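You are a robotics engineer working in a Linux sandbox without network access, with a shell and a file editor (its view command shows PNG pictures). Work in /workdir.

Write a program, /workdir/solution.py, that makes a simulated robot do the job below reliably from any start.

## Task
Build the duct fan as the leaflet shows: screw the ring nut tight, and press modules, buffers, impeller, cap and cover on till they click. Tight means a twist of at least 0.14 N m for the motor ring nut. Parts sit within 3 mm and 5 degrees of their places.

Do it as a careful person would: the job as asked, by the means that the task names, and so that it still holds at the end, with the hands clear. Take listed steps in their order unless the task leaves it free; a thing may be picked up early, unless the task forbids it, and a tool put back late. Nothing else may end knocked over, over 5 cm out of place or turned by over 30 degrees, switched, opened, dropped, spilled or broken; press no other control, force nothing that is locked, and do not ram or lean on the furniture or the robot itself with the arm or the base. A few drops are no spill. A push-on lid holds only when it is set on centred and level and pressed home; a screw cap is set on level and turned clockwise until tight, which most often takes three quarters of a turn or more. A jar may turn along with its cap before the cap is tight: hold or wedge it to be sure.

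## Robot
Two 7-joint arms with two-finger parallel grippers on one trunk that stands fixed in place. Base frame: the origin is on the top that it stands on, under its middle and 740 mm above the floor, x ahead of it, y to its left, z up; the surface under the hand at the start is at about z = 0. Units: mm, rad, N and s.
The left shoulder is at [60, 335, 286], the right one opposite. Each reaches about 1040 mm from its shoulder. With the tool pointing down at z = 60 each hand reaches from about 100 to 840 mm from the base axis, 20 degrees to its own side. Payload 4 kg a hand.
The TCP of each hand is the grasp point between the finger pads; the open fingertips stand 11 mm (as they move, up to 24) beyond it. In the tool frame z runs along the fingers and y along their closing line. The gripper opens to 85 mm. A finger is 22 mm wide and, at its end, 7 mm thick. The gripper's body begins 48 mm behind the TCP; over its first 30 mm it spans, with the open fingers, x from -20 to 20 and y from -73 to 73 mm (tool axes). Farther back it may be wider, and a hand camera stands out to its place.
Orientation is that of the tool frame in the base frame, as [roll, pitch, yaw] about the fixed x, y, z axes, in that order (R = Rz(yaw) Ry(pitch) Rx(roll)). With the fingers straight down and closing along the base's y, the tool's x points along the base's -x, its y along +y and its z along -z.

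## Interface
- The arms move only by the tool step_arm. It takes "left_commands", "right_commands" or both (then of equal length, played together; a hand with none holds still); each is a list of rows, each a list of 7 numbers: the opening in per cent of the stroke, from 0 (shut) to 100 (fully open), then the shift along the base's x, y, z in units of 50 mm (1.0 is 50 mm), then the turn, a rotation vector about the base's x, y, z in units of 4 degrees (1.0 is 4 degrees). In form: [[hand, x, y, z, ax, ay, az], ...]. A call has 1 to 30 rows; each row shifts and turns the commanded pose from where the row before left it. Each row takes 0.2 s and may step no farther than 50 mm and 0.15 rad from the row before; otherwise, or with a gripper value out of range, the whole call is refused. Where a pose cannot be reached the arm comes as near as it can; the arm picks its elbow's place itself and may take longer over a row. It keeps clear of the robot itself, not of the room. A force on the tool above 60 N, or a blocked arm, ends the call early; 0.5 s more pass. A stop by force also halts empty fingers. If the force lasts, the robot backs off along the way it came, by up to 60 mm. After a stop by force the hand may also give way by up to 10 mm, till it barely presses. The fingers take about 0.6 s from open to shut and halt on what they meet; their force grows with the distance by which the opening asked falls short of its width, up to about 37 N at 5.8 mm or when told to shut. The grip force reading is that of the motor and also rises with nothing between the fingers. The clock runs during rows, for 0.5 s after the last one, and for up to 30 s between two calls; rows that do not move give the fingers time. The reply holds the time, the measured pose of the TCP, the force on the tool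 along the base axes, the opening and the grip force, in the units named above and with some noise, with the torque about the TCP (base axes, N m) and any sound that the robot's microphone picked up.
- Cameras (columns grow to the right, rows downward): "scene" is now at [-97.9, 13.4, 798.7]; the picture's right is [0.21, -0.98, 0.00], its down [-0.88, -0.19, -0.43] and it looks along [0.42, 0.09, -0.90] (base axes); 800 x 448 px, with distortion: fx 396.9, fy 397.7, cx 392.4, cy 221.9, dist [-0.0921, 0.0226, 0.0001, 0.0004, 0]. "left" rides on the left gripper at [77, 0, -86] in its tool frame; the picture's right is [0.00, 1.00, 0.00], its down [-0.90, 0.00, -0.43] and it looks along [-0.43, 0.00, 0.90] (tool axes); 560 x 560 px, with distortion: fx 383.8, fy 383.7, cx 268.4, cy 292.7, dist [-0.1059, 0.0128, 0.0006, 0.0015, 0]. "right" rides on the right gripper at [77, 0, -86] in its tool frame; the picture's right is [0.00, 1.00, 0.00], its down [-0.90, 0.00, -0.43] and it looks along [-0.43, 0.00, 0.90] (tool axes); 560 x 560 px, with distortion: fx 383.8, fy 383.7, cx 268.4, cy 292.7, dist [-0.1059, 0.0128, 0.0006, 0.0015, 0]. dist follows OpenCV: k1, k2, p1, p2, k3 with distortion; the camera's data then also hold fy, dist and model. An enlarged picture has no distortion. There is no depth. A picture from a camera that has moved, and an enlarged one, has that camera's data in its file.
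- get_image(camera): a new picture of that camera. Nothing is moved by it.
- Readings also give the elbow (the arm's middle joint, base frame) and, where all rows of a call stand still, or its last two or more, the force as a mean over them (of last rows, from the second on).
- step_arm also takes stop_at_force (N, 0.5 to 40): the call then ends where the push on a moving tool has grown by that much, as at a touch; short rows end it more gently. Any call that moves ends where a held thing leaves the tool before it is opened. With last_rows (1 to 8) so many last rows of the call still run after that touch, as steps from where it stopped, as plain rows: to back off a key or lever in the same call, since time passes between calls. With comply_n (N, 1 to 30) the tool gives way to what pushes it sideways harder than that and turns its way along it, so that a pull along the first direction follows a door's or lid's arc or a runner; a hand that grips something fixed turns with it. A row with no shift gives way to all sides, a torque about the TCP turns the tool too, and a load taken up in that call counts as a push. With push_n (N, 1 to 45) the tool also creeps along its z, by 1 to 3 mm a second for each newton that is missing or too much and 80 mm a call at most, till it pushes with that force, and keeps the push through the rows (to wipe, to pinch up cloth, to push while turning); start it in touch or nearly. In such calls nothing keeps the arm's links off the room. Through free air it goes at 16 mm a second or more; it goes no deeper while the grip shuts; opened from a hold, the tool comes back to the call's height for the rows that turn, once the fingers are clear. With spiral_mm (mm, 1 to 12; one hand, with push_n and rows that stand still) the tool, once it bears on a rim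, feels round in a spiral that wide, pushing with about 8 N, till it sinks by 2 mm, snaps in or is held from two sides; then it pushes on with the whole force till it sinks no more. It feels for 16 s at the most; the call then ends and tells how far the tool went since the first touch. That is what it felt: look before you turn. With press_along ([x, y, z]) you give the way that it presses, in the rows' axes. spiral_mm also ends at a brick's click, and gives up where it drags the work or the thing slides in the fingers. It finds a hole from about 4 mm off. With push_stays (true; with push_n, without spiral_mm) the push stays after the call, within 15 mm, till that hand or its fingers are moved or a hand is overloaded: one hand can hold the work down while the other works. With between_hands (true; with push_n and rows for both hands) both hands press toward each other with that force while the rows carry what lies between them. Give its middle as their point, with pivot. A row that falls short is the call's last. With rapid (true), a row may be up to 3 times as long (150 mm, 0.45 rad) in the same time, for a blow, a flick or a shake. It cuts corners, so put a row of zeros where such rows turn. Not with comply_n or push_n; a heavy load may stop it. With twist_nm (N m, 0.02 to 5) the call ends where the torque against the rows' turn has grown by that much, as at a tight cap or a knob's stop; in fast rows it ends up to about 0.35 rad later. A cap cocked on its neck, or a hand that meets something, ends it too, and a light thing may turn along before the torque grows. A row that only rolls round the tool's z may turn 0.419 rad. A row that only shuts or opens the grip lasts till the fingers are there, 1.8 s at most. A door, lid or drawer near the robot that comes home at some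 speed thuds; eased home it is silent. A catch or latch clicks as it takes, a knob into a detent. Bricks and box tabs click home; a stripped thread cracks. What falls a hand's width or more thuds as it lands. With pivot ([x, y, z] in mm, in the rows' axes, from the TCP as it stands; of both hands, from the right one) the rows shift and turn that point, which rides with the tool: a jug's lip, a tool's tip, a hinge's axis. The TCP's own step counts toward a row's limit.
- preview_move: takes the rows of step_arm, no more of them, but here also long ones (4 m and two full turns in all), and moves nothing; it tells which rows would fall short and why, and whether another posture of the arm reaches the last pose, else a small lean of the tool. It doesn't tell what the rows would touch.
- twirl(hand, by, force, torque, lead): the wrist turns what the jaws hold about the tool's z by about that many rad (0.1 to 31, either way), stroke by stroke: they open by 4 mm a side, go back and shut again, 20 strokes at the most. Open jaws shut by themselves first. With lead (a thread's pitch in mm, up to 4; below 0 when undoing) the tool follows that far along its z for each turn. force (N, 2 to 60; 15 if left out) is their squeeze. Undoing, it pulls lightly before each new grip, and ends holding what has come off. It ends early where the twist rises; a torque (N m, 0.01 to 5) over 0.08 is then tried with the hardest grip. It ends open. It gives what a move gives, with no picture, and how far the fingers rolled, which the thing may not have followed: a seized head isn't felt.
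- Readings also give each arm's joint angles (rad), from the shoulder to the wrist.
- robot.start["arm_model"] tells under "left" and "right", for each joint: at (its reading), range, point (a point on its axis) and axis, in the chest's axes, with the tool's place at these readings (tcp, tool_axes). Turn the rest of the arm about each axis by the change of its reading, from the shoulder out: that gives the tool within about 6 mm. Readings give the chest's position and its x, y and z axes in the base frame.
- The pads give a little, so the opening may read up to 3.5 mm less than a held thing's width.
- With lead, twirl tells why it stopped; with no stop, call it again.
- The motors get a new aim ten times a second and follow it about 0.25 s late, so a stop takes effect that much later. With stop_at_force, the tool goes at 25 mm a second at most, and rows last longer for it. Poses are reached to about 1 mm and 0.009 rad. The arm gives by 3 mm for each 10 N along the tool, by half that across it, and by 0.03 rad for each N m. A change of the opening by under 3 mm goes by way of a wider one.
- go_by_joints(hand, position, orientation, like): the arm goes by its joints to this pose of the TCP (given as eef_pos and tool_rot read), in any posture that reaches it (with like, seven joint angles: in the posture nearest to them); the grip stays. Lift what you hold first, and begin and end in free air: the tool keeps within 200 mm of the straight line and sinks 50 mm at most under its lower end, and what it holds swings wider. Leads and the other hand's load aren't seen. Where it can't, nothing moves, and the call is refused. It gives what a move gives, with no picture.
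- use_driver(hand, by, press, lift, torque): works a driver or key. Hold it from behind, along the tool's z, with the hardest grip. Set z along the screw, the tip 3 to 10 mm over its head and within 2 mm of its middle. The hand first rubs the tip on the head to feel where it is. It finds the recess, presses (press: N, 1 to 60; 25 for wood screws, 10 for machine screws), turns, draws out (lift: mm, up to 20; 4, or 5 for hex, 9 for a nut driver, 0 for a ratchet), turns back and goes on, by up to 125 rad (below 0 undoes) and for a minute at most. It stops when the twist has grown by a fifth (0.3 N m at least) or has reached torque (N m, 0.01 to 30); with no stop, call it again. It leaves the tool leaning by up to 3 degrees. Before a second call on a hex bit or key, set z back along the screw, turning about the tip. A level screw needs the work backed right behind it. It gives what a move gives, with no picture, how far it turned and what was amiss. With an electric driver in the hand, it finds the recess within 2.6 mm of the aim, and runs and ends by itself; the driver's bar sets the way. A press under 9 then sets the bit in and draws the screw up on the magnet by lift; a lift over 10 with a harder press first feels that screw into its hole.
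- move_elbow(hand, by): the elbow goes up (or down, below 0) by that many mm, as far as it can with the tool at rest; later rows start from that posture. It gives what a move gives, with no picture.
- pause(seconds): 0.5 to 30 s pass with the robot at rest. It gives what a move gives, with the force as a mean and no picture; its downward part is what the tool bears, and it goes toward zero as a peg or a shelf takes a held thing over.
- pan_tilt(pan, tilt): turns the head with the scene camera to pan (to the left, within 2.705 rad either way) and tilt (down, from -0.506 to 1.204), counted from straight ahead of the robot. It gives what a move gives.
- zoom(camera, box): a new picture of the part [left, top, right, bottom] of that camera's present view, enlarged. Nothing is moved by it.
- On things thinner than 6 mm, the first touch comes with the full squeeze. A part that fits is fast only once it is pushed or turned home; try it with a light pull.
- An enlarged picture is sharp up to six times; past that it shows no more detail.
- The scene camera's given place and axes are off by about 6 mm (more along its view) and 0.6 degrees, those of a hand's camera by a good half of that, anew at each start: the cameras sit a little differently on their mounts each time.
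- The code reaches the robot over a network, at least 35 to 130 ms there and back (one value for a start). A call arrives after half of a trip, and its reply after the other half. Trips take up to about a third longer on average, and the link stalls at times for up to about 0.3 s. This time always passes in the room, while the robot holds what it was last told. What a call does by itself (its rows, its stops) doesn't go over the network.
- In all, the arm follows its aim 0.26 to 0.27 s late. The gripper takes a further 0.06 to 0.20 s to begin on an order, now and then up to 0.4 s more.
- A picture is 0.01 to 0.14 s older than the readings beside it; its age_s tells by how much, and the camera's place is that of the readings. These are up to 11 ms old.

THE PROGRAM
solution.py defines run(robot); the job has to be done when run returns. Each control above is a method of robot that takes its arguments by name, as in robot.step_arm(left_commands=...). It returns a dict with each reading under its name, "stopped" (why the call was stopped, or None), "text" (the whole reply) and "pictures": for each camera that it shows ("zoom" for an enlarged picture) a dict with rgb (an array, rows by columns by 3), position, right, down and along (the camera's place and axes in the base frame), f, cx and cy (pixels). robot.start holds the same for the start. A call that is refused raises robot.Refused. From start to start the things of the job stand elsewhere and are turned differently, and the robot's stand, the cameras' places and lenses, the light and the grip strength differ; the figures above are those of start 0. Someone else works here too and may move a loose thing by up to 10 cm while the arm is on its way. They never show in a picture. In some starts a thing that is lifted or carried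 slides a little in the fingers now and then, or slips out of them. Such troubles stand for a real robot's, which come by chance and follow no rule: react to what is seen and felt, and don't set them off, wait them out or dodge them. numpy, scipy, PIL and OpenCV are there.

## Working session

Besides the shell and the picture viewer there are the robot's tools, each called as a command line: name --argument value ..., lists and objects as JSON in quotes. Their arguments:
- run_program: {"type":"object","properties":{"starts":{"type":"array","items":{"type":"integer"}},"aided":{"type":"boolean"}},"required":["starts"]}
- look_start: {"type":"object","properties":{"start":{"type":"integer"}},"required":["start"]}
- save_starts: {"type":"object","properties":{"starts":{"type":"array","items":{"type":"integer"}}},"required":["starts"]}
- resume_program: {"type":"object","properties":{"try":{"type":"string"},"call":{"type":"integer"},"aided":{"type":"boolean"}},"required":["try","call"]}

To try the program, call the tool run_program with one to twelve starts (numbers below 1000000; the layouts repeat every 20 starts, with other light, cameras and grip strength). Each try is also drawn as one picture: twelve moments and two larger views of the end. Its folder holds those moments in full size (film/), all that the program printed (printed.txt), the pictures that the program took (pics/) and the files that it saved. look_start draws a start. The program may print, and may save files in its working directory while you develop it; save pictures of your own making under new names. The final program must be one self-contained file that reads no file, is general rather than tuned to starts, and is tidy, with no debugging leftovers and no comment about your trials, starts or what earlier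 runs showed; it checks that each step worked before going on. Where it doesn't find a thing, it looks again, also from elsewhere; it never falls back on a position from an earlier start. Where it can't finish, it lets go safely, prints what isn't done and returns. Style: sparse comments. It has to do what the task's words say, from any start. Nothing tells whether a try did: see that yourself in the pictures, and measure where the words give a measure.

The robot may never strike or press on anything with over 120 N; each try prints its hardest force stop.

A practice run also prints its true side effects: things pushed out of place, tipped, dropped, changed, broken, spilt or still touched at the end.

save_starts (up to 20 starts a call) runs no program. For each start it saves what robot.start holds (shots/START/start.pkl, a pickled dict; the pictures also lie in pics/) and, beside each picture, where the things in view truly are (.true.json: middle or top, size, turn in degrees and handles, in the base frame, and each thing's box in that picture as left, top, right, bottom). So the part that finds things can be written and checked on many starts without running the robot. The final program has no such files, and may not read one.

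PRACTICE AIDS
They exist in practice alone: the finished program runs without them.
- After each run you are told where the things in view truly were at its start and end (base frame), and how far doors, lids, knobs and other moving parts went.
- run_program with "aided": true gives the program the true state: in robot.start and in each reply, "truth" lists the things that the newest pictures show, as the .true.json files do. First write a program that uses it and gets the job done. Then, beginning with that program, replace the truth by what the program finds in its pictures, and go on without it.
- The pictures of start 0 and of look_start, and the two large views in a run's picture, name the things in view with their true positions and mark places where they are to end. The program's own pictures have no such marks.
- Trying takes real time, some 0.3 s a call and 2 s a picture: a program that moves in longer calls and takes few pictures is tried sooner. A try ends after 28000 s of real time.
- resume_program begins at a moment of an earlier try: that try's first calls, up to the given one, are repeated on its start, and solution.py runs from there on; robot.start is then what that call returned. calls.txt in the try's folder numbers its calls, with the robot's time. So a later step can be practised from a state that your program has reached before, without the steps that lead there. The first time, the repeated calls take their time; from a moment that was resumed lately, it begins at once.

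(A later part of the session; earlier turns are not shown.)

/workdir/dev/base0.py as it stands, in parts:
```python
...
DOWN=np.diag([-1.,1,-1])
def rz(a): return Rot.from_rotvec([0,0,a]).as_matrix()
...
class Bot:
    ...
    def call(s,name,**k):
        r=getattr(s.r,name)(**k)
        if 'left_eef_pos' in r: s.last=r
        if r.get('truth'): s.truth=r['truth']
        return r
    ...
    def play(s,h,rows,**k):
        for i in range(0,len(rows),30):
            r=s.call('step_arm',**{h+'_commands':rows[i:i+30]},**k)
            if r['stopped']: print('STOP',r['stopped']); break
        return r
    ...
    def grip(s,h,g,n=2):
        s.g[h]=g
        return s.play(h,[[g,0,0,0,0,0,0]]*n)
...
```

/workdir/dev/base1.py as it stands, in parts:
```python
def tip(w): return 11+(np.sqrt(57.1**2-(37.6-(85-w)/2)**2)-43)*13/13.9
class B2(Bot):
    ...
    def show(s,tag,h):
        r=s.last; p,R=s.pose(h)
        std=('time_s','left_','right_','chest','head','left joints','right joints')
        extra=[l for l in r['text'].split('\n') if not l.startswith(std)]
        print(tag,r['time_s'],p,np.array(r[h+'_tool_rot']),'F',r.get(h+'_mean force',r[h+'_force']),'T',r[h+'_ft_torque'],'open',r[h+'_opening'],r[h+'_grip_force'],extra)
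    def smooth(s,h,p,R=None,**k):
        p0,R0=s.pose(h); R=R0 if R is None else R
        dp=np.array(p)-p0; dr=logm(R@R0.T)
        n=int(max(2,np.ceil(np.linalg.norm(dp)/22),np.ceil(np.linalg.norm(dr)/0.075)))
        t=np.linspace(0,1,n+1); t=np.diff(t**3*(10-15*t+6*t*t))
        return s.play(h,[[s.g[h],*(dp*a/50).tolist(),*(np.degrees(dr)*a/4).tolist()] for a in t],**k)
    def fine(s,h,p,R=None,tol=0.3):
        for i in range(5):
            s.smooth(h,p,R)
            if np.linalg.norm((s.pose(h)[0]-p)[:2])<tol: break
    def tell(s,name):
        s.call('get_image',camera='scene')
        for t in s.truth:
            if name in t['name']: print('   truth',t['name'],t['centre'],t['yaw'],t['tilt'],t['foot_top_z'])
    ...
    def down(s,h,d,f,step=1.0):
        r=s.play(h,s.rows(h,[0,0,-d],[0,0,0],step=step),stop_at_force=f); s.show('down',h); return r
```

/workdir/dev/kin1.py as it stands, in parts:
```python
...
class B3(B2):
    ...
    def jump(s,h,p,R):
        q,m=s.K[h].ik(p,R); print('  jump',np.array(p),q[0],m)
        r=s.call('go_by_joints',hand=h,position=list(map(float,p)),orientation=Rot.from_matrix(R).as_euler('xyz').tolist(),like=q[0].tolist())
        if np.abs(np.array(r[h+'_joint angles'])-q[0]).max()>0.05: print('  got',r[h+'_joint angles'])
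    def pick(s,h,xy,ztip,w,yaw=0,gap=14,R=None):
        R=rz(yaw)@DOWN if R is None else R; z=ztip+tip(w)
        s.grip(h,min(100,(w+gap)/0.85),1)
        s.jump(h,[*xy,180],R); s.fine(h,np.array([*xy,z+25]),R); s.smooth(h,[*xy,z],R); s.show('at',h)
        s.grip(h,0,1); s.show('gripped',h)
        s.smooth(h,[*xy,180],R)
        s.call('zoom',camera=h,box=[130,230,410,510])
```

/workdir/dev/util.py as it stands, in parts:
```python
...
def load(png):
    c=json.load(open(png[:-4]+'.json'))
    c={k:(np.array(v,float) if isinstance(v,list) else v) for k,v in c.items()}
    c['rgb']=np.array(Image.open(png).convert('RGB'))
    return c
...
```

```bash
cd /workdir; ls; ls dev; wc -l dev/*.py; cat dev/base0.py dev/base1.py dev/kin1.py
```

```text
dev
pics
runs
shots
solution.py
start0
b.py
base0.py
base1.py
cal16.pkl
cal16b.pkl
e1.py
e2.py
e3.py
e4.py
e5.py
e6.py
e6b.py
e7.py
ef.py
g1.py
g2.py
g3.py
g4.py
g5.py
kin0.py
kin1.py
last.sh
mont.py
mount16.pkl
util.py
   74 dev/b.py
   51 dev/base0.py
   35 dev/base1.py
   24 dev/e1.py
   28 dev/e2.py
   26 dev/e3.py
   42 dev/e4.py
   15 dev/e5.py
   13 dev/e6.py
    6 dev/e6b.py
   24 dev/e7.py
   66 dev/ef.py
   50 dev/g1.py
   15 dev/g2.py
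   20 dev/g3.py
   30 dev/g4.py
   22 dev/g5.py
   23 dev/kin0.py
   50 dev/kin1.py
   13 dev/mont.py
   26 dev/util.py
  653 total
import numpy as np, cv2, pickle, time
from scipy.spatial.transform import Rotation as Rot
np.set_printoptions(precision=2, suppress=True, linewidth=160)
DOWN=np.diag([-1.,1,-1])
def rz(a): return Rot.from_rotvec([0,0,a]).as_matrix()
def rv(v): return Rot.from_rotvec(v).as_matrix()
def logm(R): return Rot.from_matrix(R).as_rotvec()
class Bot:
    def __init__(s,robot):
        s.r=robot; s.last=robot.start; s.g={h:100 for h in('left','right')}; s.log=[]
        s.truth=robot.start.get('truth')
    def call(s,name,**k):
        r=getattr(s.r,name)(**k)
        if 'left_eef_pos' in r: s.last=r
        if r.get('truth'): s.truth=r['truth']
        return r
    def pose(s,h):
        return np.array(s.last[h+'_eef_pos'],float), Rot.from_euler('xyz',s.last[h+'_tool_rot']).as_matrix()
    def rows(s,h,dp,dr,step=40,rstep=0.14,n=None):
        n=n or int(max(1,np.ceil(np.linalg.norm(dp)/step),np.ceil(np.linalg.norm(dr)/rstep)))
        return [[s.g[h],*(np.array(dp)/n/50).tolist(),*(np.degrees(dr)/n/4).tolist()]]*n
    def play(s,h,rows,**k):
        for i in range(0,len(rows),30):
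            r=s.call('step_arm',**{h+'_commands':rows[i:i+30]},**k)
            if r['stopped']: print('STOP',r['stopped']); break
        return r
    def go(s,h,p,R=None,step=40,settle=0,**k):
        p0,R0=s.pose(h)
        R=R0 if R is None else R
        return s.play(h,s.rows(h,np.array(p)-p0,logm(R@R0.T),step)+[[s.g[h],0,0,0,0,0,0]]*settle,**k)
    def grip(s,h,g,n=2):
        s.g[h]=g
        return s.play(h,[[g,0,0,0,0,0,0]]*n)
    def thing(s,name,i=0):
        t=s.truth
        if isinstance(t,dict): t=t['things']
        return [x for x in t if name in x['name']][i]
    def zoom_at(s,h,X,half):
        p,R=s.pose(h)
        c=p+R@np.array([77,0,-86.]); d=R.T@(np.array(X)-c)
        x,y,z=d[1],d@[-0.9019,0,-0.432],d@[-0.432,0,0.9019]
        a,b=x/z,y/z; k=1-0.1*(a*a+b*b)
        u,v=275+384*a*k,285+384*b*k; w=384*half/z
        box=[int(np.clip(t,0,560)) for t in(u-w,v-w,u+w,v+w)]
        r=s.call('zoom',camera=h,box=box)
        return r
def view_pose(X,dist,yaw,elev):
    """tool pose whose camera looks at X; elev = angle of the view from straight down"""
    R=rz(yaw)@rv([0,np.radians(25.6)-elev,0])@DOWN
    along=R@np.array([-0.432,0,0.9019])
    return np.array(X)-along*dist-R@np.array([77,0,-86.]),R
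def tip(w): return 11+(np.sqrt(57.1**2-(37.6-(85-w)/2)**2)-43)*13/13.9
class B2(Bot):
    def __init__(s,robot):
        super().__init__(robot)
        for h in s.g:
            if robot.start[h+'_grip_force']>5: s.g[h]=0
            else: s.g[h]=float(np.clip(robot.start[h+'_opening']/0.85,0,100))
    def show(s,tag,h):
        r=s.last; p,R=s.pose(h)
        std=('time_s','left_','right_','chest','head','left joints','right joints')
        extra=[l for l in r['text'].split('\n') if not l.startswith(std)]
        print(tag,r['time_s'],p,np.array(r[h+'_tool_rot']),'F',r.get(h+'_mean force',r[h+'_force']),'T',r[h+'_ft_torque'],'open',r[h+'_opening'],r[h+'_grip_force'],extra)
    def smooth(s,h,p,R=None,**k):
        p0,R0=s.pose(h); R=R0 if R is None else R
        dp=np.array(p)-p0; dr=logm(R@R0.T)
        n=int(max(2,np.ceil(np.linalg.norm(dp)/22),np.ceil(np.linalg.norm(dr)/0.075)))
        t=np.linspace(0,1,n+1); t=np.diff(t**3*(10-15*t+6*t*t))
        return s.play(h,[[s.g[h],*(dp*a/50).tolist(),*(np.degrees(dr)*a/4).tolist()] for a in t],**k)
    def fine(s,h,p,R=None,tol=0.3):
        for i in range(5):
            s.smooth(h,p,R)
            if np.linalg.norm((s.pose(h)[0]-p)[:2])<tol: break
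    def tell(s,name):
        s.call('get_image',camera='scene')
        for t in s.truth:
            if name in t['name']: print('   truth',t['name'],t['centre'],t['yaw'],t['tilt'],t['foot_top_z'])
    def pick(s,h,xy,ztip,w,yaw=0,gap=14):
        R=rz(yaw)@DOWN; z=ztip+tip(w)
        s.g[h]=min(100,(w+gap)/0.85)
        s.smooth(h,[*xy,max(170,s.pose(h)[0][2]-60)],R); s.fine(h,np.array([*xy,z+30]),R); s.smooth(h,[*xy,z],R); s.show('at',h)
        s.grip(h,0,1); s.show('gripped',h)
        s.smooth(h,[*xy,190],R); s.show('lifted',h)
        s.call('zoom',camera=h,box=[130,230,410,510])
    def down(s,h,d,f,step=1.0):
        r=s.play(h,s.rows(h,[0,0,-d],[0,0,0],step=step),stop_at_force=f); s.show('down',h); return r
def rots(v):
    return Rot.from_rotvec(np.reshape(v,(-1,3))).as_matrix()
def dot(a,b): return np.sum(a*b,-1)
def angle_about(axis,u,v):
    return np.arctan2(dot(axis,np.cross(u,v)),dot(u,v)-dot(u,axis)*dot(v,axis))
def wrap(a): return (a+np.pi)%(2*np.pi)-np.pi
class Chain:
    def __init__(s,m,chest):
        s.at=np.array(m['at']); s.rng=np.array(m['range']); s.pt=np.array(m['point'])+chest
        s.ax=np.array(m['axis']); s.ax/=np.linalg.norm(s.ax,axis=1)[:,None]
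        s.tcp=np.array(m['tcp'])+chest; s.R=Rot.from_matrix(np.array(m['tool_axes']).T).as_matrix()
        s.upper,s.fore,s.hand=(np.linalg.norm(a-b) for a,b in((s.pt[1],s.pt[3]),(s.pt[3],s.pt[5]),(s.pt[5],s.tcp)))
    def fk(s,q):
        q=np.atleast_2d(q); R=np.tile(np.eye(3),(len(q),1,1)); t=np.zeros((len(q),3)); P=[];A=[]
        for i in range(7):
            P.append(R@s.pt[i]+t); A.append(R@s.ax[i])
            R=R@rots(np.outer(q[:,i]-s.at[i],s.ax[i])); t=P[-1]-R@s.pt[i]
        return R@s.tcp+t,R@s.R,np.stack(P,1),np.stack(A,1)
    def ik(s,p,R,swing=0.):
        p=np.reshape(p,(-1,3)); R=np.reshape(R,(-1,3,3)); W=p-s.hand*R[:,:,2]
        d=W-s.pt[1]; D=np.linalg.norm(d,axis=1); q=np.zeros((len(p),7)); q[:,2]=swing
        q[:,3]=np.arccos(np.clip((D*D-s.upper**2-s.fore**2)/(2*s.upper*s.fore),-0.95,0.98))
        q[:,0]=np.arctan2(d[:,1],d[:,0])*s.ax[0,2]
        q[:,1]=np.arccos(d[:,2]/D)-np.arcsin(np.clip(s.fore*np.sin(q[:,3])/D,-1,1))
        for _ in range(6):
            _,_,P,A=s.fk(q); k=[0,1,3]
            J=np.cross(A[:,k],P[:,5:6]-P[:,k])
            q[:,k]+=np.clip(np.linalg.solve(J@J.transpose(0,2,1)+100*np.eye(3),J@(W-P[:,5])[...,None])[...,0],-0.5,0.5)
        q[:,5]=1
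        _,Rq,P,A=s.fk(q); q[:,4]=angle_about(A[:,4],np.cross(P[:,5]-P[:,3],Rq[:,:,2]),np.cross(P[:,5]-P[:,3],R[:,:,2]))
        _,Rq,P,A=s.fk(q); q[:,5]+=angle_about(A[:,5],Rq[:,:,2],R[:,:,2])
        _,Rq,P,A=s.fk(q); q[:,6]=angle_about(A[:,6],Rq[:,:,0],R[:,:,0])
        margin=np.minimum(q-s.rng[:,0],s.rng[:,1]-q).min(1)
        return q,np.where(np.linalg.norm(P[:,5]-W,axis=1)<3,margin,-1)
class B3(B2):
    def __init__(s,robot):
        super().__init__(robot)
        am=pickle.load(open('/workdir/shots/16/start.pkl','rb'))['arm_model'] if 'arm_model' not in robot.start else robot.start['arm_model']
        s.K={h:Chain(am[h],np.array(robot.start['chest position'])) for h in s.g}
    def jump(s,h,p,R):
        q,m=s.K[h].ik(p,R); print('  jump',np.array(p),q[0],m)
        r=s.call('go_by_joints',hand=h,position=list(map(float,p)),orientation=Rot.from_matrix(R).as_euler('xyz').tolist(),like=q[0].tolist())
        if np.abs(np.array(r[h+'_joint angles'])-q[0]).max()>0.05: print('  got',r[h+'_joint angles'])
    def pick(s,h,xy,ztip,w,yaw=0,gap=14,R=None):
        R=rz(yaw)@DOWN if R is None else R; z=ztip+tip(w)
        s.grip(h,min(100,(w+gap)/0.85),1)
        s.jump(h,[*xy,180],R); s.fine(h,np.array([*xy,z+25]),R); s.smooth(h,[*xy,z],R); s.show('at',h)
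        s.grip(h,0,1); s.show('gripped',h)
        s.smooth(h,[*xy,180],R)
        s.call('zoom',camera=h,box=[130,230,410,510])
```

```bash
cd /workdir; cat dev/e7.py; cat dev/ef.py; cat dev/util.py
```

```text
def press(b,h,name,forces=(8,15,25,35)):
    for f in forces:
        r=b.play(h,[[b.g[h],0,0,0,0,0,0]]*10,push_n=f); b.show('push %d'%f,h); b.tell(name)
        if 'click' in r['text']: break
def put(b,h,name,xy,zfoot,ztip,w,yaw,depth):
    R=rz(yaw)@DOWN; z=zfoot+ztip+tip(w)
    b.jump(h,[*xy,180],R); b.smooth(h,[*xy,z+8],R); b.fine(h,np.array([*xy,z+3]),R); b.show('hover',h)
    b.call('zoom',camera=h,box=[130,200,410,480])
    b.down(h,depth+6,4,1.5); b.tell(name)
    press(b,h,name)
    b.grip(h,min(100,(w+10)/0.85),1); b.show('open',h); b.smooth(h,[*xy,180],R); b.tell(name)
def run(robot):
    b=B3(robot); h='right'
    p=b.pose(h)[0]
    b.grip(h,78,1); b.smooth(h,p+[0,0,90]); b.tell('housing')
    H=np.array([324.8,25.5])
    b.pick(h,[327.9,-168.4],9+10,18,yaw=np.radians(125-90+180))
    put(b,h,'timer',H+[0,67],74.3,10,18,np.pi,6)
    b.pick(h,[481.9,-420.4],9+10,18,yaw=np.radians(84))
    put(b,h,'terminal',H+[67,0],74.3,10,18,-np.pi/2,6)
    b.pick(h,[374.0,-364.44],9+6,18,yaw=np.pi/2)
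    put(b,h,'buffer',H+[-66,-66],79,6,18,-np.pi*3/4,11)
    b.pick(h,[464.8,-197.4],9+15,40,yaw=-np.pi/2)
    put(b,h,'impeller',H,112,15,40,-np.pi/2,33)
import numpy as np, cv2, pickle, json, glob
from scipy.spatial.transform import Rotation as Rot
from scipy.ndimage import map_coordinates
from PIL import Image
np.set_printoptions(precision=2,suppress=True,linewidth=170)
def rv(v): return cv2.Rodrigues(np.asarray(v,float))[0]
class V:
    def __init__(s,pic,hand):
        s.rgb=pic['rgb']; s.hand=hand
        s.R0=Rot.from_matrix(np.array([pic['right'],pic['down'],pic['along']],float).T).as_matrix(); s.p0=np.array(pic['position'],float)
        s.f=pic['f']; s.c=np.array([pic['cx'],pic['cy']],float)
        s.im=cv2.GaussianBlur(np.log(s.rgb.astype(np.float32)+12),(0,0),0.8)
    def cam(s,m): return s.R0@rv(m[3:6]/1000), s.p0+s.R0@m[:3], s.f*(1+m[6]/100)
    def proj(s,X,m):
        R,p,f=s.cam(m); d=(X-p)@R
        return s.c+f*d[:,:2]/d[:,2:]
def circle(c,r,z,n=48,out=0):
    a=np.arange(n)*2*np.pi/n; u=np.c_[np.cos(a),np.sin(a),0*a]
    return np.c_[c[0]+r*u[:,0],c[1]+r*u[:,1],z+0*a],np.c_[-u[:,1],u[:,0],0*a],u*out
def rect(c,hx,hy,z,n=10,out=0):
    t=np.linspace(-0.85,0.85,n); P=[];T=[];N=[]
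    for (ax,ay) in ((1,0),(0,1),(-1,0),(0,-1)):
        P.append(np.c_[c[0]+hx*(ax-ay*t),c[1]+hy*(ay+ax*t),z+0*t]); T.append(np.tile([-ay,ax,0.],(n,1))); N.append(np.tile([ax,ay,0.],(n,1))*out)
    return np.vstack(P),np.vstack(T),np.vstack(N)
def search(v,uv,nrm,w,pol=None):
    t=np.arange(-w-1,w+1.01,0.5)
    G=(uv[:,None]+t[None,:,None]*nrm[:,None]).astype(np.float32)
    tan=np.c_[-nrm[:,1],nrm[:,0]].astype(np.float32)
    prof=sum(cv2.remap(v.im,G[...,0]+k*tan[:,:1],G[...,1]+k*tan[:,1:],cv2.INTER_LINEAR) for k in(-1.5,0,1.5))/3
    g=prof[:,2:]-prof[:,:-2]; t=t[1:-1]
    mag=np.linalg.norm(g,axis=2)
    if pol is not None: mag=np.where(pol[:,None]*g.sum(2)<0,0,mag)
    k=np.argmax((mag*np.exp(-0.5*(t/w)**2))[:,1:-1],1)+1; i=np.arange(len(k))
    a,b,c=mag[i,k-1],mag[i,k],mag[i,k+1]
    off=t[k]+0.5*np.clip((a-c)/(2*(a-2*b+c)-1e-9),-1,1)
    ok=(uv>3).all(1)&(uv<v.im.shape[0]-4).all(1)&(b>=np.maximum(a,c))
    return off,b*ok
def fit(fn,x,views,sig,widths,scale=0.7,verbose=True):
    """fn(x,v)->P,T,pol,vis,mount"""
    x=np.array(x,float); x0=x.copy(); sig=np.array(sig,float); free=np.where(sig>0)[0]
    for w in widths:
        Hh=np.diag(1/sig[free]**2); gg=-(x-x0)[free]/sig[free]**2; allr=[]
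        for v in views:
            P,T,pol,vis,m=fn(x,v)
            uv=v.proj(P,m); d=v.proj(P+T*0.1,m)-uv; d/=np.linalg.norm(d,axis=1)[:,None]+1e-12
            nrm=np.c_[d[:,1],-d[:,0]]
            off,st=search(v,uv,nrm,w,pol)
            J=[]
            for k in free:
                y=x.copy(); y[k]+=0.01; P2,_,_,_,m2=fn(y,v); J.append(((v.proj(P2,m2)-uv)*nrm).sum(1)/0.01)
            J=np.array(J).T
            wt=vis*np.clip(st/0.08,0,1)**2/(1+(off/max(scale,w/3))**2)**2
            Hh+=J.T@(J*wt[:,None]); gg+=J.T@(wt*off); allr.append((off,wt)); v.dbg=(uv,nrm,off,wt,vis)
        x[free]+=np.linalg.solve(Hh,gg)
    o=np.concatenate([a for a,b in allr]); ww=np.concatenate([b for a,b in allr])
    if verbose: print('rms',np.sqrt((o*o*ww).sum()/ww.sum()),'support',ww.mean())
    return x
def draw(v):
    im=v.rgb.copy(); uv,nrm,off,wt,vis=v.dbg
    for p,w,s in zip(uv,wt,vis):
        if s and np.abs(p).max()<5000: cv2.circle(im,(int(p[0]*16),int(p[1]*16)),14,(255-int(255*w),int(255*w),0),-1,cv2.LINE_AA,4)
    return im
def sheet(ims,cols,out):
    ims=[cv2.resize(i,(560,560)) if i.shape[:2]!=(560,560) else i for i in ims]
    while len(ims)%cols: ims.append(ims[0]*0)
    Image.fromarray(np.vstack([np.hstack(ims[i:i+cols]) for i in range(0,len(ims),cols)])).save(out)
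import numpy as np, cv2, json, pickle
from PIL import Image
def load(png):
    c=json.load(open(png[:-4]+'.json'))
    c={k:(np.array(v,float) if isinstance(v,list) else v) for k,v in c.items()}
    c['rgb']=np.array(Image.open(png).convert('RGB'))
    return c
def proj(c,X):
    d=np.asarray(X,float)-c['position']
    z=d@c['along']; x=d@c['right']/z; y=d@c['down']/z
    if 'dist' in c:
        k1,k2,p1,p2,k3=c['dist']; r=x*x+y*y; k=1+k1*r+k2*r*r
        x,y=x*k+2*p1*x*y+p2*(r+2*x*x),y*k+p1*(r+2*y*y)+2*p2*x*y
    return np.stack([c['cx']+c['f']*x,c['cy']+c.get('fy',c['f'])*y],-1)
def ortho(c,x0,x1,y0,y1,z,res=1.0):
    xs=np.arange(x1,x0,-res); ys=np.arange(y1,y0,-res)
    G=np.stack(np.meshgrid(xs,ys,indexing='ij')+(np.full((len(xs),len(ys)),z),),-1)
    uv=proj(c,G).astype(np.float32)
    return cv2.remap(c['rgb'],uv[...,0],uv[...,1],cv2.INTER_CUBIC)
def grid(im,x1,y1,res,step,col=(255,255,0)):
    im=im.copy(); H,W=im.shape[:2]
    for x in np.arange(np.ceil((x1-H*res)/step)*step,x1,step):
        r=int(round((x1-x)/res)); cv2.line(im,(0,r),(W,r),col,1); cv2.putText(im,'%g'%x,(2,r-2),0,0.4,col)
    for y in np.arange(np.ceil((y1-W*res)/step)*step,y1,step):
        r=int(round((y1-y)/res)); cv2.line(im,(r,0),(r,H),col,1); cv2.putText(im,'%g'%y,(r+2,12),0,0.4,col)
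    return im
```

View /workdir/start0/pics/000_scene.png

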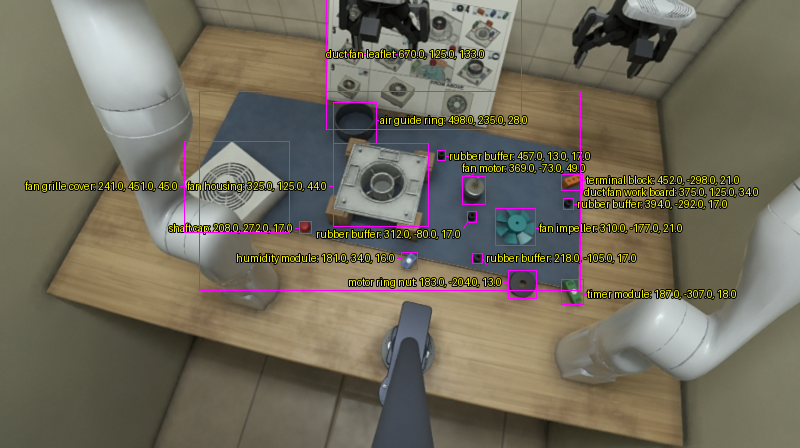

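View /workdir/pics/m1.png

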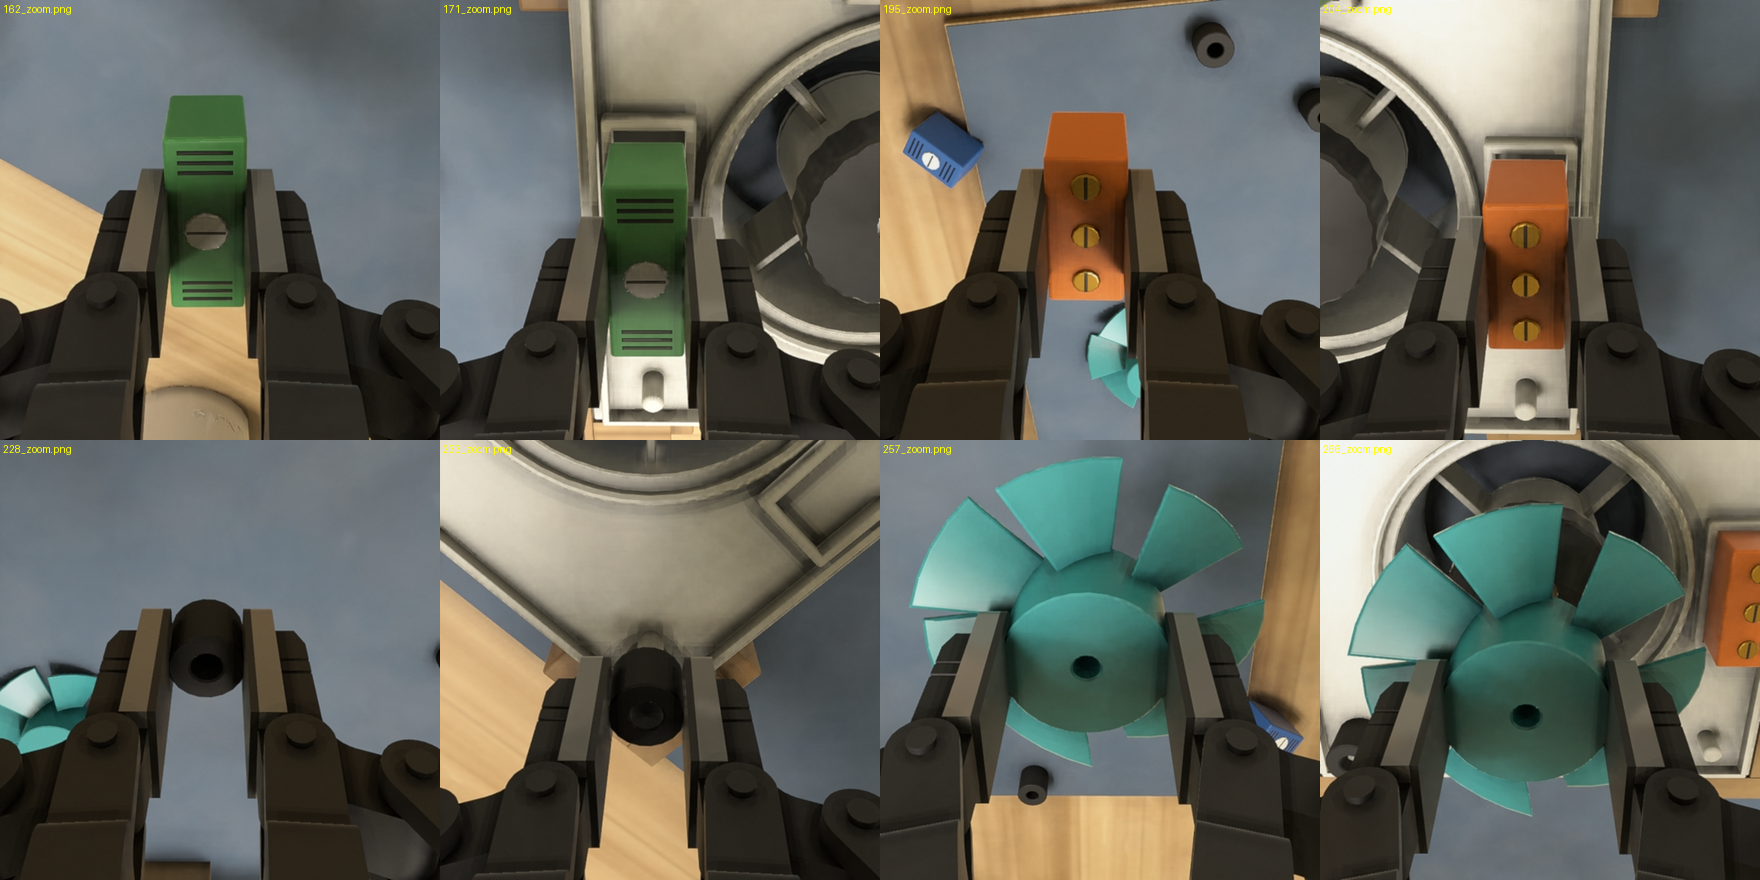

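```bash
cd /workdir; ls runs; cat dev/g3.py dev/g4.py dev/g5.py; tail -5 runs/*/calls.txt | tail -12
```

```text
002_start1
003_start1
004_start16
005_start16
006_start16
007_start16
008_start16
009_start16
010_start16
011_start16
012_start16
import sys; sys.path.insert(0,'/workdir/dev')
from g1 import *
import g1,functools
x0=pickle.load(open('dev/cal16b.pkl','rb'))
@functools.lru_cache(200)
def hs(t): return housing(dict(zip(names,t)))
def fn(x,v):
    P,T,pol=hs(tuple(x[14:]))
    vis=np.ones(len(P),bool); vis[:80]=0; vis[400:480]=0
    return P,T,-pol,vis,x[:7] if v.hand=='right' else x[7:14]
out={}
for h in('right','left'):
    vs=[v for v in views if v.hand==h]
    sig=np.r_[[5,5,5,10,10,10,1]*2,[1,1,5],np.zeros(len(G)-3)]
    x=fit(fn,x0,vs,sig,[5,5,4,4,3,3,3,2,2,2,2],scale=1.0); print(h,x[:7] if h=='right' else x[7:14],x[14:17])
    out[h]=x[:7] if h=='right' else x[7:14]
    for v in vs:
        sig=np.zeros(len(x)); o=0 if h=='right' else 7; sig[o:o+3]=3; sig[o+5]=10
        y=fit(fn,x,[v],sig,[3,3,2,2,2],scale=1.0,verbose=False); print('   ',(y-x)[o:o+6])
pickle.dump(out,open('dev/mount16.pkl','wb'))
import sys; sys.path.insert(0,'/workdir/dev')
from ef import *
S=pickle.load(open('runs/007_start16/shots.pkl','rb')); M=pickle.load(open('dev/mount16.pkl','rb'))
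# rings: (r,z,kind) kind: t = all round, f = front only
parts={'fan motor':((506,-47),[(22,0,'f'),(22,13,'f'),(22,29,'f'),(21.5,42,'t'),(6,46,'t'),(2.5,79,'t')],[(22,2,40),(3,50,76)]),
'motor ring nut':((490,-340),[(27.3,0,'f'),(27,13,'t'),(8,13,'t')],[(27.3,1,12)]),
'rubber buffer':((374,-365),[(9,0,'f'),(9,16,'t'),(4.2,16,'t')],[(9,1,15)]),
'fan impeller':((465,-198),[(19,24,'t'),(3.3,24,'t')],[(19,15,23)]),
'shaft cap':((303,186),[(12,0,'f'),(9,16,'t')],[(12,1,12)]),
'air guide ring':((505,278),[(50.5,0,'f'),(50.5,38,'t'),(47.7,38,'t')],[(50.5,2,36)]),
'fan grille cover':((326,434),[(19,72,'t'),(56,58,'t')],[])}
ims=[]
for n,(c,rings,sides) in parts.items():
    vs=[V(p,h) for t,h,p,_ in S if t==n]
    def fn(x,v):
        m=M[v.hand]; eye=v.cam(m)[1]; P=[];T=[];vis=[]
        for i,(r,z,k) in enumerate(rings):
            p,t,u=circle(x[:2],x[2+2*i],9+x[3+2*i],48,1); P.append(p);T.append(t); vis.append(((eye-p)*u).sum(1)>0 if k=='f' else np.ones(48,bool))
        for i,(r,a,b) in enumerate(sides):
            r=x[2+2*len(rings)+i]; d=eye[:2]-x[:2]; a0=np.arctan2(d[1],d[0]); da=np.arccos(min(1,r/np.linalg.norm(d)))
            for an in(a0+da,a0-da):
                z=np.linspace(a,b,12); P.append(np.c_[x[0]+r*np.cos(an)+0*z,x[1]+r*np.sin(an)+0*z,9+z]);T.append(np.tile([0,0,1.],(12,1))); vis.append(np.ones(12,bool))
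        return np.vstack(P),np.vstack(T),None,np.concatenate(vis),m
    x=np.r_[c,np.array([r[:2] for r in rings]).ravel(),[s[0] for s in sides]]
    sig=np.r_[3,3,np.zeros(len(x)-2)]
    x=fit(fn,x,vs,sig,[14,12,10,8,8],scale=2,verbose=False)
    sig[2:]=2
    x=fit(fn,x,vs,sig,[12,10,8,8,6,6,5,4,4,3,3,3],scale=1.5); print(n,x)
    ims+=[draw(v) for v in vs]
sheet(ims[:12],4,'pics/m1.png'); sheet(ims[12:],3,'pics/m2.png')
import sys; sys.path.insert(0,'/workdir/dev')
from g1 import *
import g1,functools
from scipy.optimize import least_squares
x0=pickle.load(open('dev/cal16b.pkl','rb'))
@functools.lru_cache(200)
def hs(t): return housing(dict(zip(names,t)))
def fn(x,v):
    P,T,pol=hs(tuple(x[14:]))
    vis=np.ones(len(P),bool); vis[:80]=0; vis[400:480]=0
    return P,T,-pol,vis,x[:7] if v.hand=='right' else x[7:14]
for h in('right','left'):
    vs=[v for v in views if v.hand==h]; tg=[]; o=0 if h=='right' else 7
    for v in vs:
        sig=np.zeros(len(x0)); sig[o:o+3]=3; sig[o+3:o+6]=10
        y=fit(fn,x0,[v],sig,[5,5,4,4,3,3,3,3,2,2,2],scale=1.0); P,_,_,_,m=fn(y,v); tg.append(v.proj(P[::10],m))
    def res(y):
        z=x0.copy(); z[o:o+7]=y[:7]; z[14:17]=y[7:10]
        P,_,_,_,m=fn(z,vs[0]); P=P[::10]; c=P.mean(0); P=(P-c)@rv([y[11]/1e3,y[12]/1e3,0]).T+c+[0,0,y[10]]
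        return np.concatenate([(v.proj(P,m)-t).ravel() for v,t in zip(vs,tg)]+[y[:7]/10,y[10:]])
    r=least_squares(res,np.r_[x0[o:o+7],x0[14:17],0,0,0]); print(h,r.x)
    print(r.fun[:-10].reshape(len(vs),-1,2).mean(1))tail: option used in invalid context -- 5
```

```bash
cd /workdir; export OMP_NUM_THREADS=1; python3 dev/g5.py | grep -E '^(right|left)'; cat dev/g1.py; tail -n 3 runs/012_start16/calls.txt; python3 - <<'E'
import json,glob
t=json.load(open(glob.glob('shots/16/pics/*scene.true.json')[0]))
t=t if isinstance(t,list) else t.get('things',t)
for x in t: print({k:v for k,v in x.items() if k!='box'})
E
```

```text
right [  2.64  -3.52  -9.28  -0.87  -1.31  -3.68   0.2  324.83  25.57   1.16   0.04   0.01  -0.15]
left [ -2.44  -2.09   0.53   1.41  -5.12   2.8    0.02 324.63  24.8   -1.3   -1.67   0.16  -0.23]
import sys; sys.path.insert(0,'/workdir/dev')
from ef import *
from util import load
S=pickle.load(open('runs/007_start16/shots.pkl','rb'))
views=[V(p,h) for t,h,p,_ in S if t=='housing']
F=sorted(glob.glob('runs/006_start16/pics/*zoom.png'))
views+=[V(load(F[i]),'right') for i in range(0,30,5)]
fine=[V(load(F[i]),'right') for i in range(30) if i%5]
G=dict(hx=325,hy=25,yaw=0,rim_o=83.5,rim_i=81.5,rim_z=74.5,peg=65,peg_r=2.7,peg_z=79,cup_o=25.5,cup_i=22.4,cup_z=64.7,bore=46.5,bore_z=68,seat_o=53,seat_i=51,seat_z=72,
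 tx=65.7,ty=65.7,uy=-65.7,pw_o=11.4,pw_i=9.4,t_o=22.4,t_i=20.4,m_o=26.4,m_i=24.4,u_o=18.4,u_i=16.4,pk_z=74.5,pl=86,pl_z=68)
names=list(G)
def housing(g):
    L=[(rect((0,0),g['rim_o'],g['rim_o'],g['rim_z'],20),-1),(rect((0,0),g['rim_i'],g['rim_i'],g['rim_z'],20),1),
       (circle((0,0),g['cup_o'],g['cup_z']),-1),(circle((0,0),g['cup_i'],g['cup_z']),1),(circle((0,0),g['bore'],g['bore_z']),1),
       (circle((0,0),g['seat_o'],g['seat_z']),-1),(circle((0,0),g['seat_i'],g['seat_z']),1),(rect((0,0),g['pl'],g['pl'],g['pl_z'],20),-1)]
    for k,s in(('o',-1),('i',1)):
        L+=[(rect((g['tx'],0),g['pw_'+k],g['t_'+k],g['pk_z']),s),(rect((0,g['ty']),g['m_'+k],g['pw_'+k],g['pk_z']),s),(rect((0,g['uy']),g['u_'+k],g['pw_'+k],g['pk_z']),s)]
    for a in(-1,1):
        for b in(-1,1): L.append((circle((a*g['peg'],b*g['peg']),g['peg_r'],g['peg_z'],16),-1))
    P=np.vstack([l[0][0] for l in L]);T=np.vstack([l[0][1] for l in L]);pol=np.concatenate([np.full(len(l[0][0]),l[1]) for l in L])
    R=rv([0,0,g['yaw']/1000])
    return P@R.T+[g['hx'],g['hy'],0],T@R.T,pol
def fn(x,v):
    P,T,pol=housing(dict(zip(names,x[14:])))
    return P,T,-pol,np.ones(len(P),bool),x[:7] if v.hand=='right' else x[7:14]
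if __name__=='__main__':
    x=np.r_[4,-3.5,-5,3.3,-2.7,-4.5,0, 0,0,0,0,0,0,0, list(G.values())]
    # coarse per-view shift
    from scipy.optimize import least_squares
    tg=[]
    for v in views:
        P,T,pol,vis,m=fn(x,v); uv=v.proj(P,m); d=v.proj(P+T*.1,m)-uv; d/=np.linalg.norm(d,axis=1)[:,None]; n=np.c_[d[:,1],-d[:,0]]*pol[:,None]
        gi=cv2.GaussianBlur(v.im.sum(2),(0,0),1.); gx=np.clip(cv2.Sobel(gi,cv2.CV_32F,1,0),-1.5,1.5); gy=np.clip(cv2.Sobel(gi,cv2.CV_32F,0,1),-1.5,1.5)
        best=(-1e9,)
        sh=np.stack(np.meshgrid(np.arange(-25,26),np.arange(-25,26)),-1).reshape(-1,2)
        for sc in np.arange(0.94,1.061,0.01):
            u=(uv-uv.mean(0))*sc+uv.mean(0); Q=(u[None]+sh[:,None]).astype(np.float32)
            s=(cv2.remap(gx,Q[...,0],Q[...,1],1)*n[:,0]+cv2.remap(gy,Q[...,0],Q[...,1],1)*n[:,1]).mean(1)
            if s.max()>best[0]: best=(s.max(),sc,sh[s.argmax()],u+sh[s.argmax()])
        print(v.hand,best[:3]); tg.append(best[3])
    def res(y):
        z=x.copy(); z[:14]=y
        return np.concatenate([(v.proj(fn(z,v)[0][::20],fn(z,v)[4])-t[::20]).ravel() for v,t in zip(views,tg)]+[y/10])
    r=least_squares(res,x[:14]); x[:14]=r.x; print(r.x,np.sqrt(np.mean(r.fun**2)))
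    sig=np.r_[[5,5,5,10,10,10,1]*2,[1,1,5],np.zeros(len(G)-3)]
    x=fit(fn,x,views,sig,[3,3,2,2]); print(x[:17])
    sig[17:]=2
    x=fit(fn,x,views+fine,sig,[4,4,3,3,3,2,2,2]); print(x[:14]); print({k:round(float(a),2) for k,a in zip(names,x[14:])})
    pickle.dump(x,open('dev/cal16.pkl','wb'))
    sheet([draw(v) for v in [views[0],views[4],views[7],fine[0],fine[5],fine[13]]],3,'pics/m1.png')
245 446.2 s step_arm
246 447.4 s step_arm
247 447.5 s get_image
{'name': 'fan motor', 'centre': [506.0, -47.0, 49.0], 'size': [44.0, 44.0, 79.0], 'yaw': -134.0, 'tilt': 0, 'foot_top_z': [9.0, 88.0]}
{'name': 'air guide ring', 'centre': [505.0, 278.0, 28.0], 'size': [101.0, 101.0, 38.0], 'yaw': -87.0, 'tilt': 0, 'foot_top_z': [9.0, 47.0]}
{'name': 'motor ring nut', 'centre': [490.0, -340.0, 16.0], 'size': [55.0, 55.0, 13.0], 'yaw': 49.0, 'tilt': 0, 'foot_top_z': [9.0, 22.0]}
{'name': 'timer module', 'centre': [328.0, -169.0, 21.0], 'size': [18.0, 48.0, 23.0], 'yaw': 125.0, 'tilt': 0, 'foot_top_z': [9.0, 32.0]}
{'name': 'humidity module', 'centre': [566.0, -360.0, 17.0], 'size': [18.0, 32.0, 23.0], 'yaw': -124.0, 'tilt': 22, 'foot_top_z': [0.0, 35.0]}
{'name': 'terminal block', 'centre': [482.0, -421.0, 21.0], 'size': [40.0, 18.0, 23.0], 'yaw': 84.0, 'tilt': 0, 'foot_top_z': [9.0, 32.0]}
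{'name': 'rubber buffer', 'centre': [241.0, -249.0, 17.0], 'size': [18.0, 18.0, 16.0], 'yaw': 136.0, 'tilt': 0, 'foot_top_z': [9.0, 25.0]}
{'name': 'rubber buffer', 'centre': [250.0, -411.0, 17.0], 'size': [18.0, 18.0, 16.0], 'yaw': 17.0, 'tilt': 0, 'foot_top_z': [9.0, 25.0]}
{'name': 'rubber buffer', 'centre': [374.0, -365.0, 17.0], 'size': [18.0, 18.0, 16.0], 'yaw': 6.0, 'tilt': 0, 'foot_top_z': [9.0, 25.0]}
{'name': 'rubber buffer', 'centre': [427.0, -405.0, 17.0], 'size': [18.0, 18.0, 16.0], 'yaw': 35.0, 'tilt': 0, 'foot_top_z': [9.0, 25.0]}
{'name': 'fan impeller', 'centre': [465.0, -198.0, 21.0], 'size': [88.0, 88.0, 24.0], 'yaw': -115.0, 'tilt': 0, 'foot_top_z': [9.0, 33.0]}
{'name': 'shaft cap', 'centre': [303.0, 186.0, 17.0], 'size': [24.0, 24.0, 16.0], 'yaw': 19.0, 'tilt': 0, 'foot_top_z': [9.0, 25.0]}
{'name': 'fan grille cover', 'centre': [326.0, 434.0, 45.0], 'size': [172.0, 172.0, 72.0], 'yaw': 165.0, 'tilt': 0, 'foot_top_z': [9.0, 81.0]}
{'name': 'fan housing', 'centre': [325.0, 25.0, 44.0], 'size': [172.0, 172.0, 70.0], 'yaw': -90.0, 'tilt': 0, 'foot_top_z': [9.0, 79.0]}
{'name': 'duct fan work board', 'centre': [375.0, 25.0, 34.0], 'size': [900.0, 360.0, 68.0], 'yaw': -90.0, 'tilt': 0, 'foot_top_z': [0.0, 68.0]}
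{'name': 'duct fan leaflet', 'centre': [670.0, 25.0, 133.0], 'size': [420.0, 193.0, 265.0], 'yaw': -90.0, 'tilt': 0, 'foot_top_z': [0.0, 265.0]}
```

```bash
cd /workdir; cat > dev/e8.py <<'E'
def press(b,h,name,forces=(8,15,25,35)):
    for f in forces:
        r=b.play(h,[[b.g[h],0,0,0,0,0,0]]*10,push_n=f); b.show('push %d'%f,h); b.tell(name)
        if 'snap' in r['text'] or 'click' in r['text']: break
def put(b,h,name,xy,zfoot,ztip,w,yaw,depth,forces=(8,15,25,35),gap=10):
    R=rz(yaw)@DOWN; z=zfoot+ztip+tip(w)
    b.jump(h,[*xy,220],R); b.smooth(h,[*xy,z+8],R); b.fine(h,np.array([*xy,z+3]),R); b.show('hover',h); b.tell(name)
    b.call('zoom',camera=h,box=[0,0,560,560])
    b.down(h,depth+6,4,1.5); b.tell(name)
    press(b,h,name,forces)
    b.call('zoom',camera=h,box=[0,0,560,560])
    b.grip(h,min(100,(w+gap)/0.85),1); b.show('open',h); b.smooth(h,[*xy,220],R); b.tell(name)
def run(robot):
    b=B3(robot); h='left'
    b.jump('right',[400,-300,300],DOWN); b.tell('housing')
    H=np.array([324.63,24.8])
    b.pick(h,[303.06,186.06],9+5,24,yaw=0); b.tell('cap')
    put(b,h,'cap',H,112,5,24,0,10)
    b.pick(h,[504.85,278.17+48.75],9+38-10,3.5,yaw=0,gap=16); b.tell('ring')
    b.call('zoom',camera=h,box=[0,0,560,560])
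    put(b,h,'guide ring',H+[0,48.75],74,28,3.5,0,6,forces=(4,8))
    b.grip(h,70,1); b.jump(h,[326.4,433.7,220],rz(np.radians(-15))@DOWN);b.call('zoom',camera=h,box=[0,0,560,560])
    b.pick(h,[326.4,433.7],9+60,44,yaw=np.radians(-15),gap=16); b.tell('cover')
    b.smooth(h,[326.4,433.7,240])
    put(b,h,'cover',H,80,60,44,0,18)
E
cat dev/base0.py dev/base1.py dev/kin1.py dev/e8.py > solution.py
```

```text
(no output)
```

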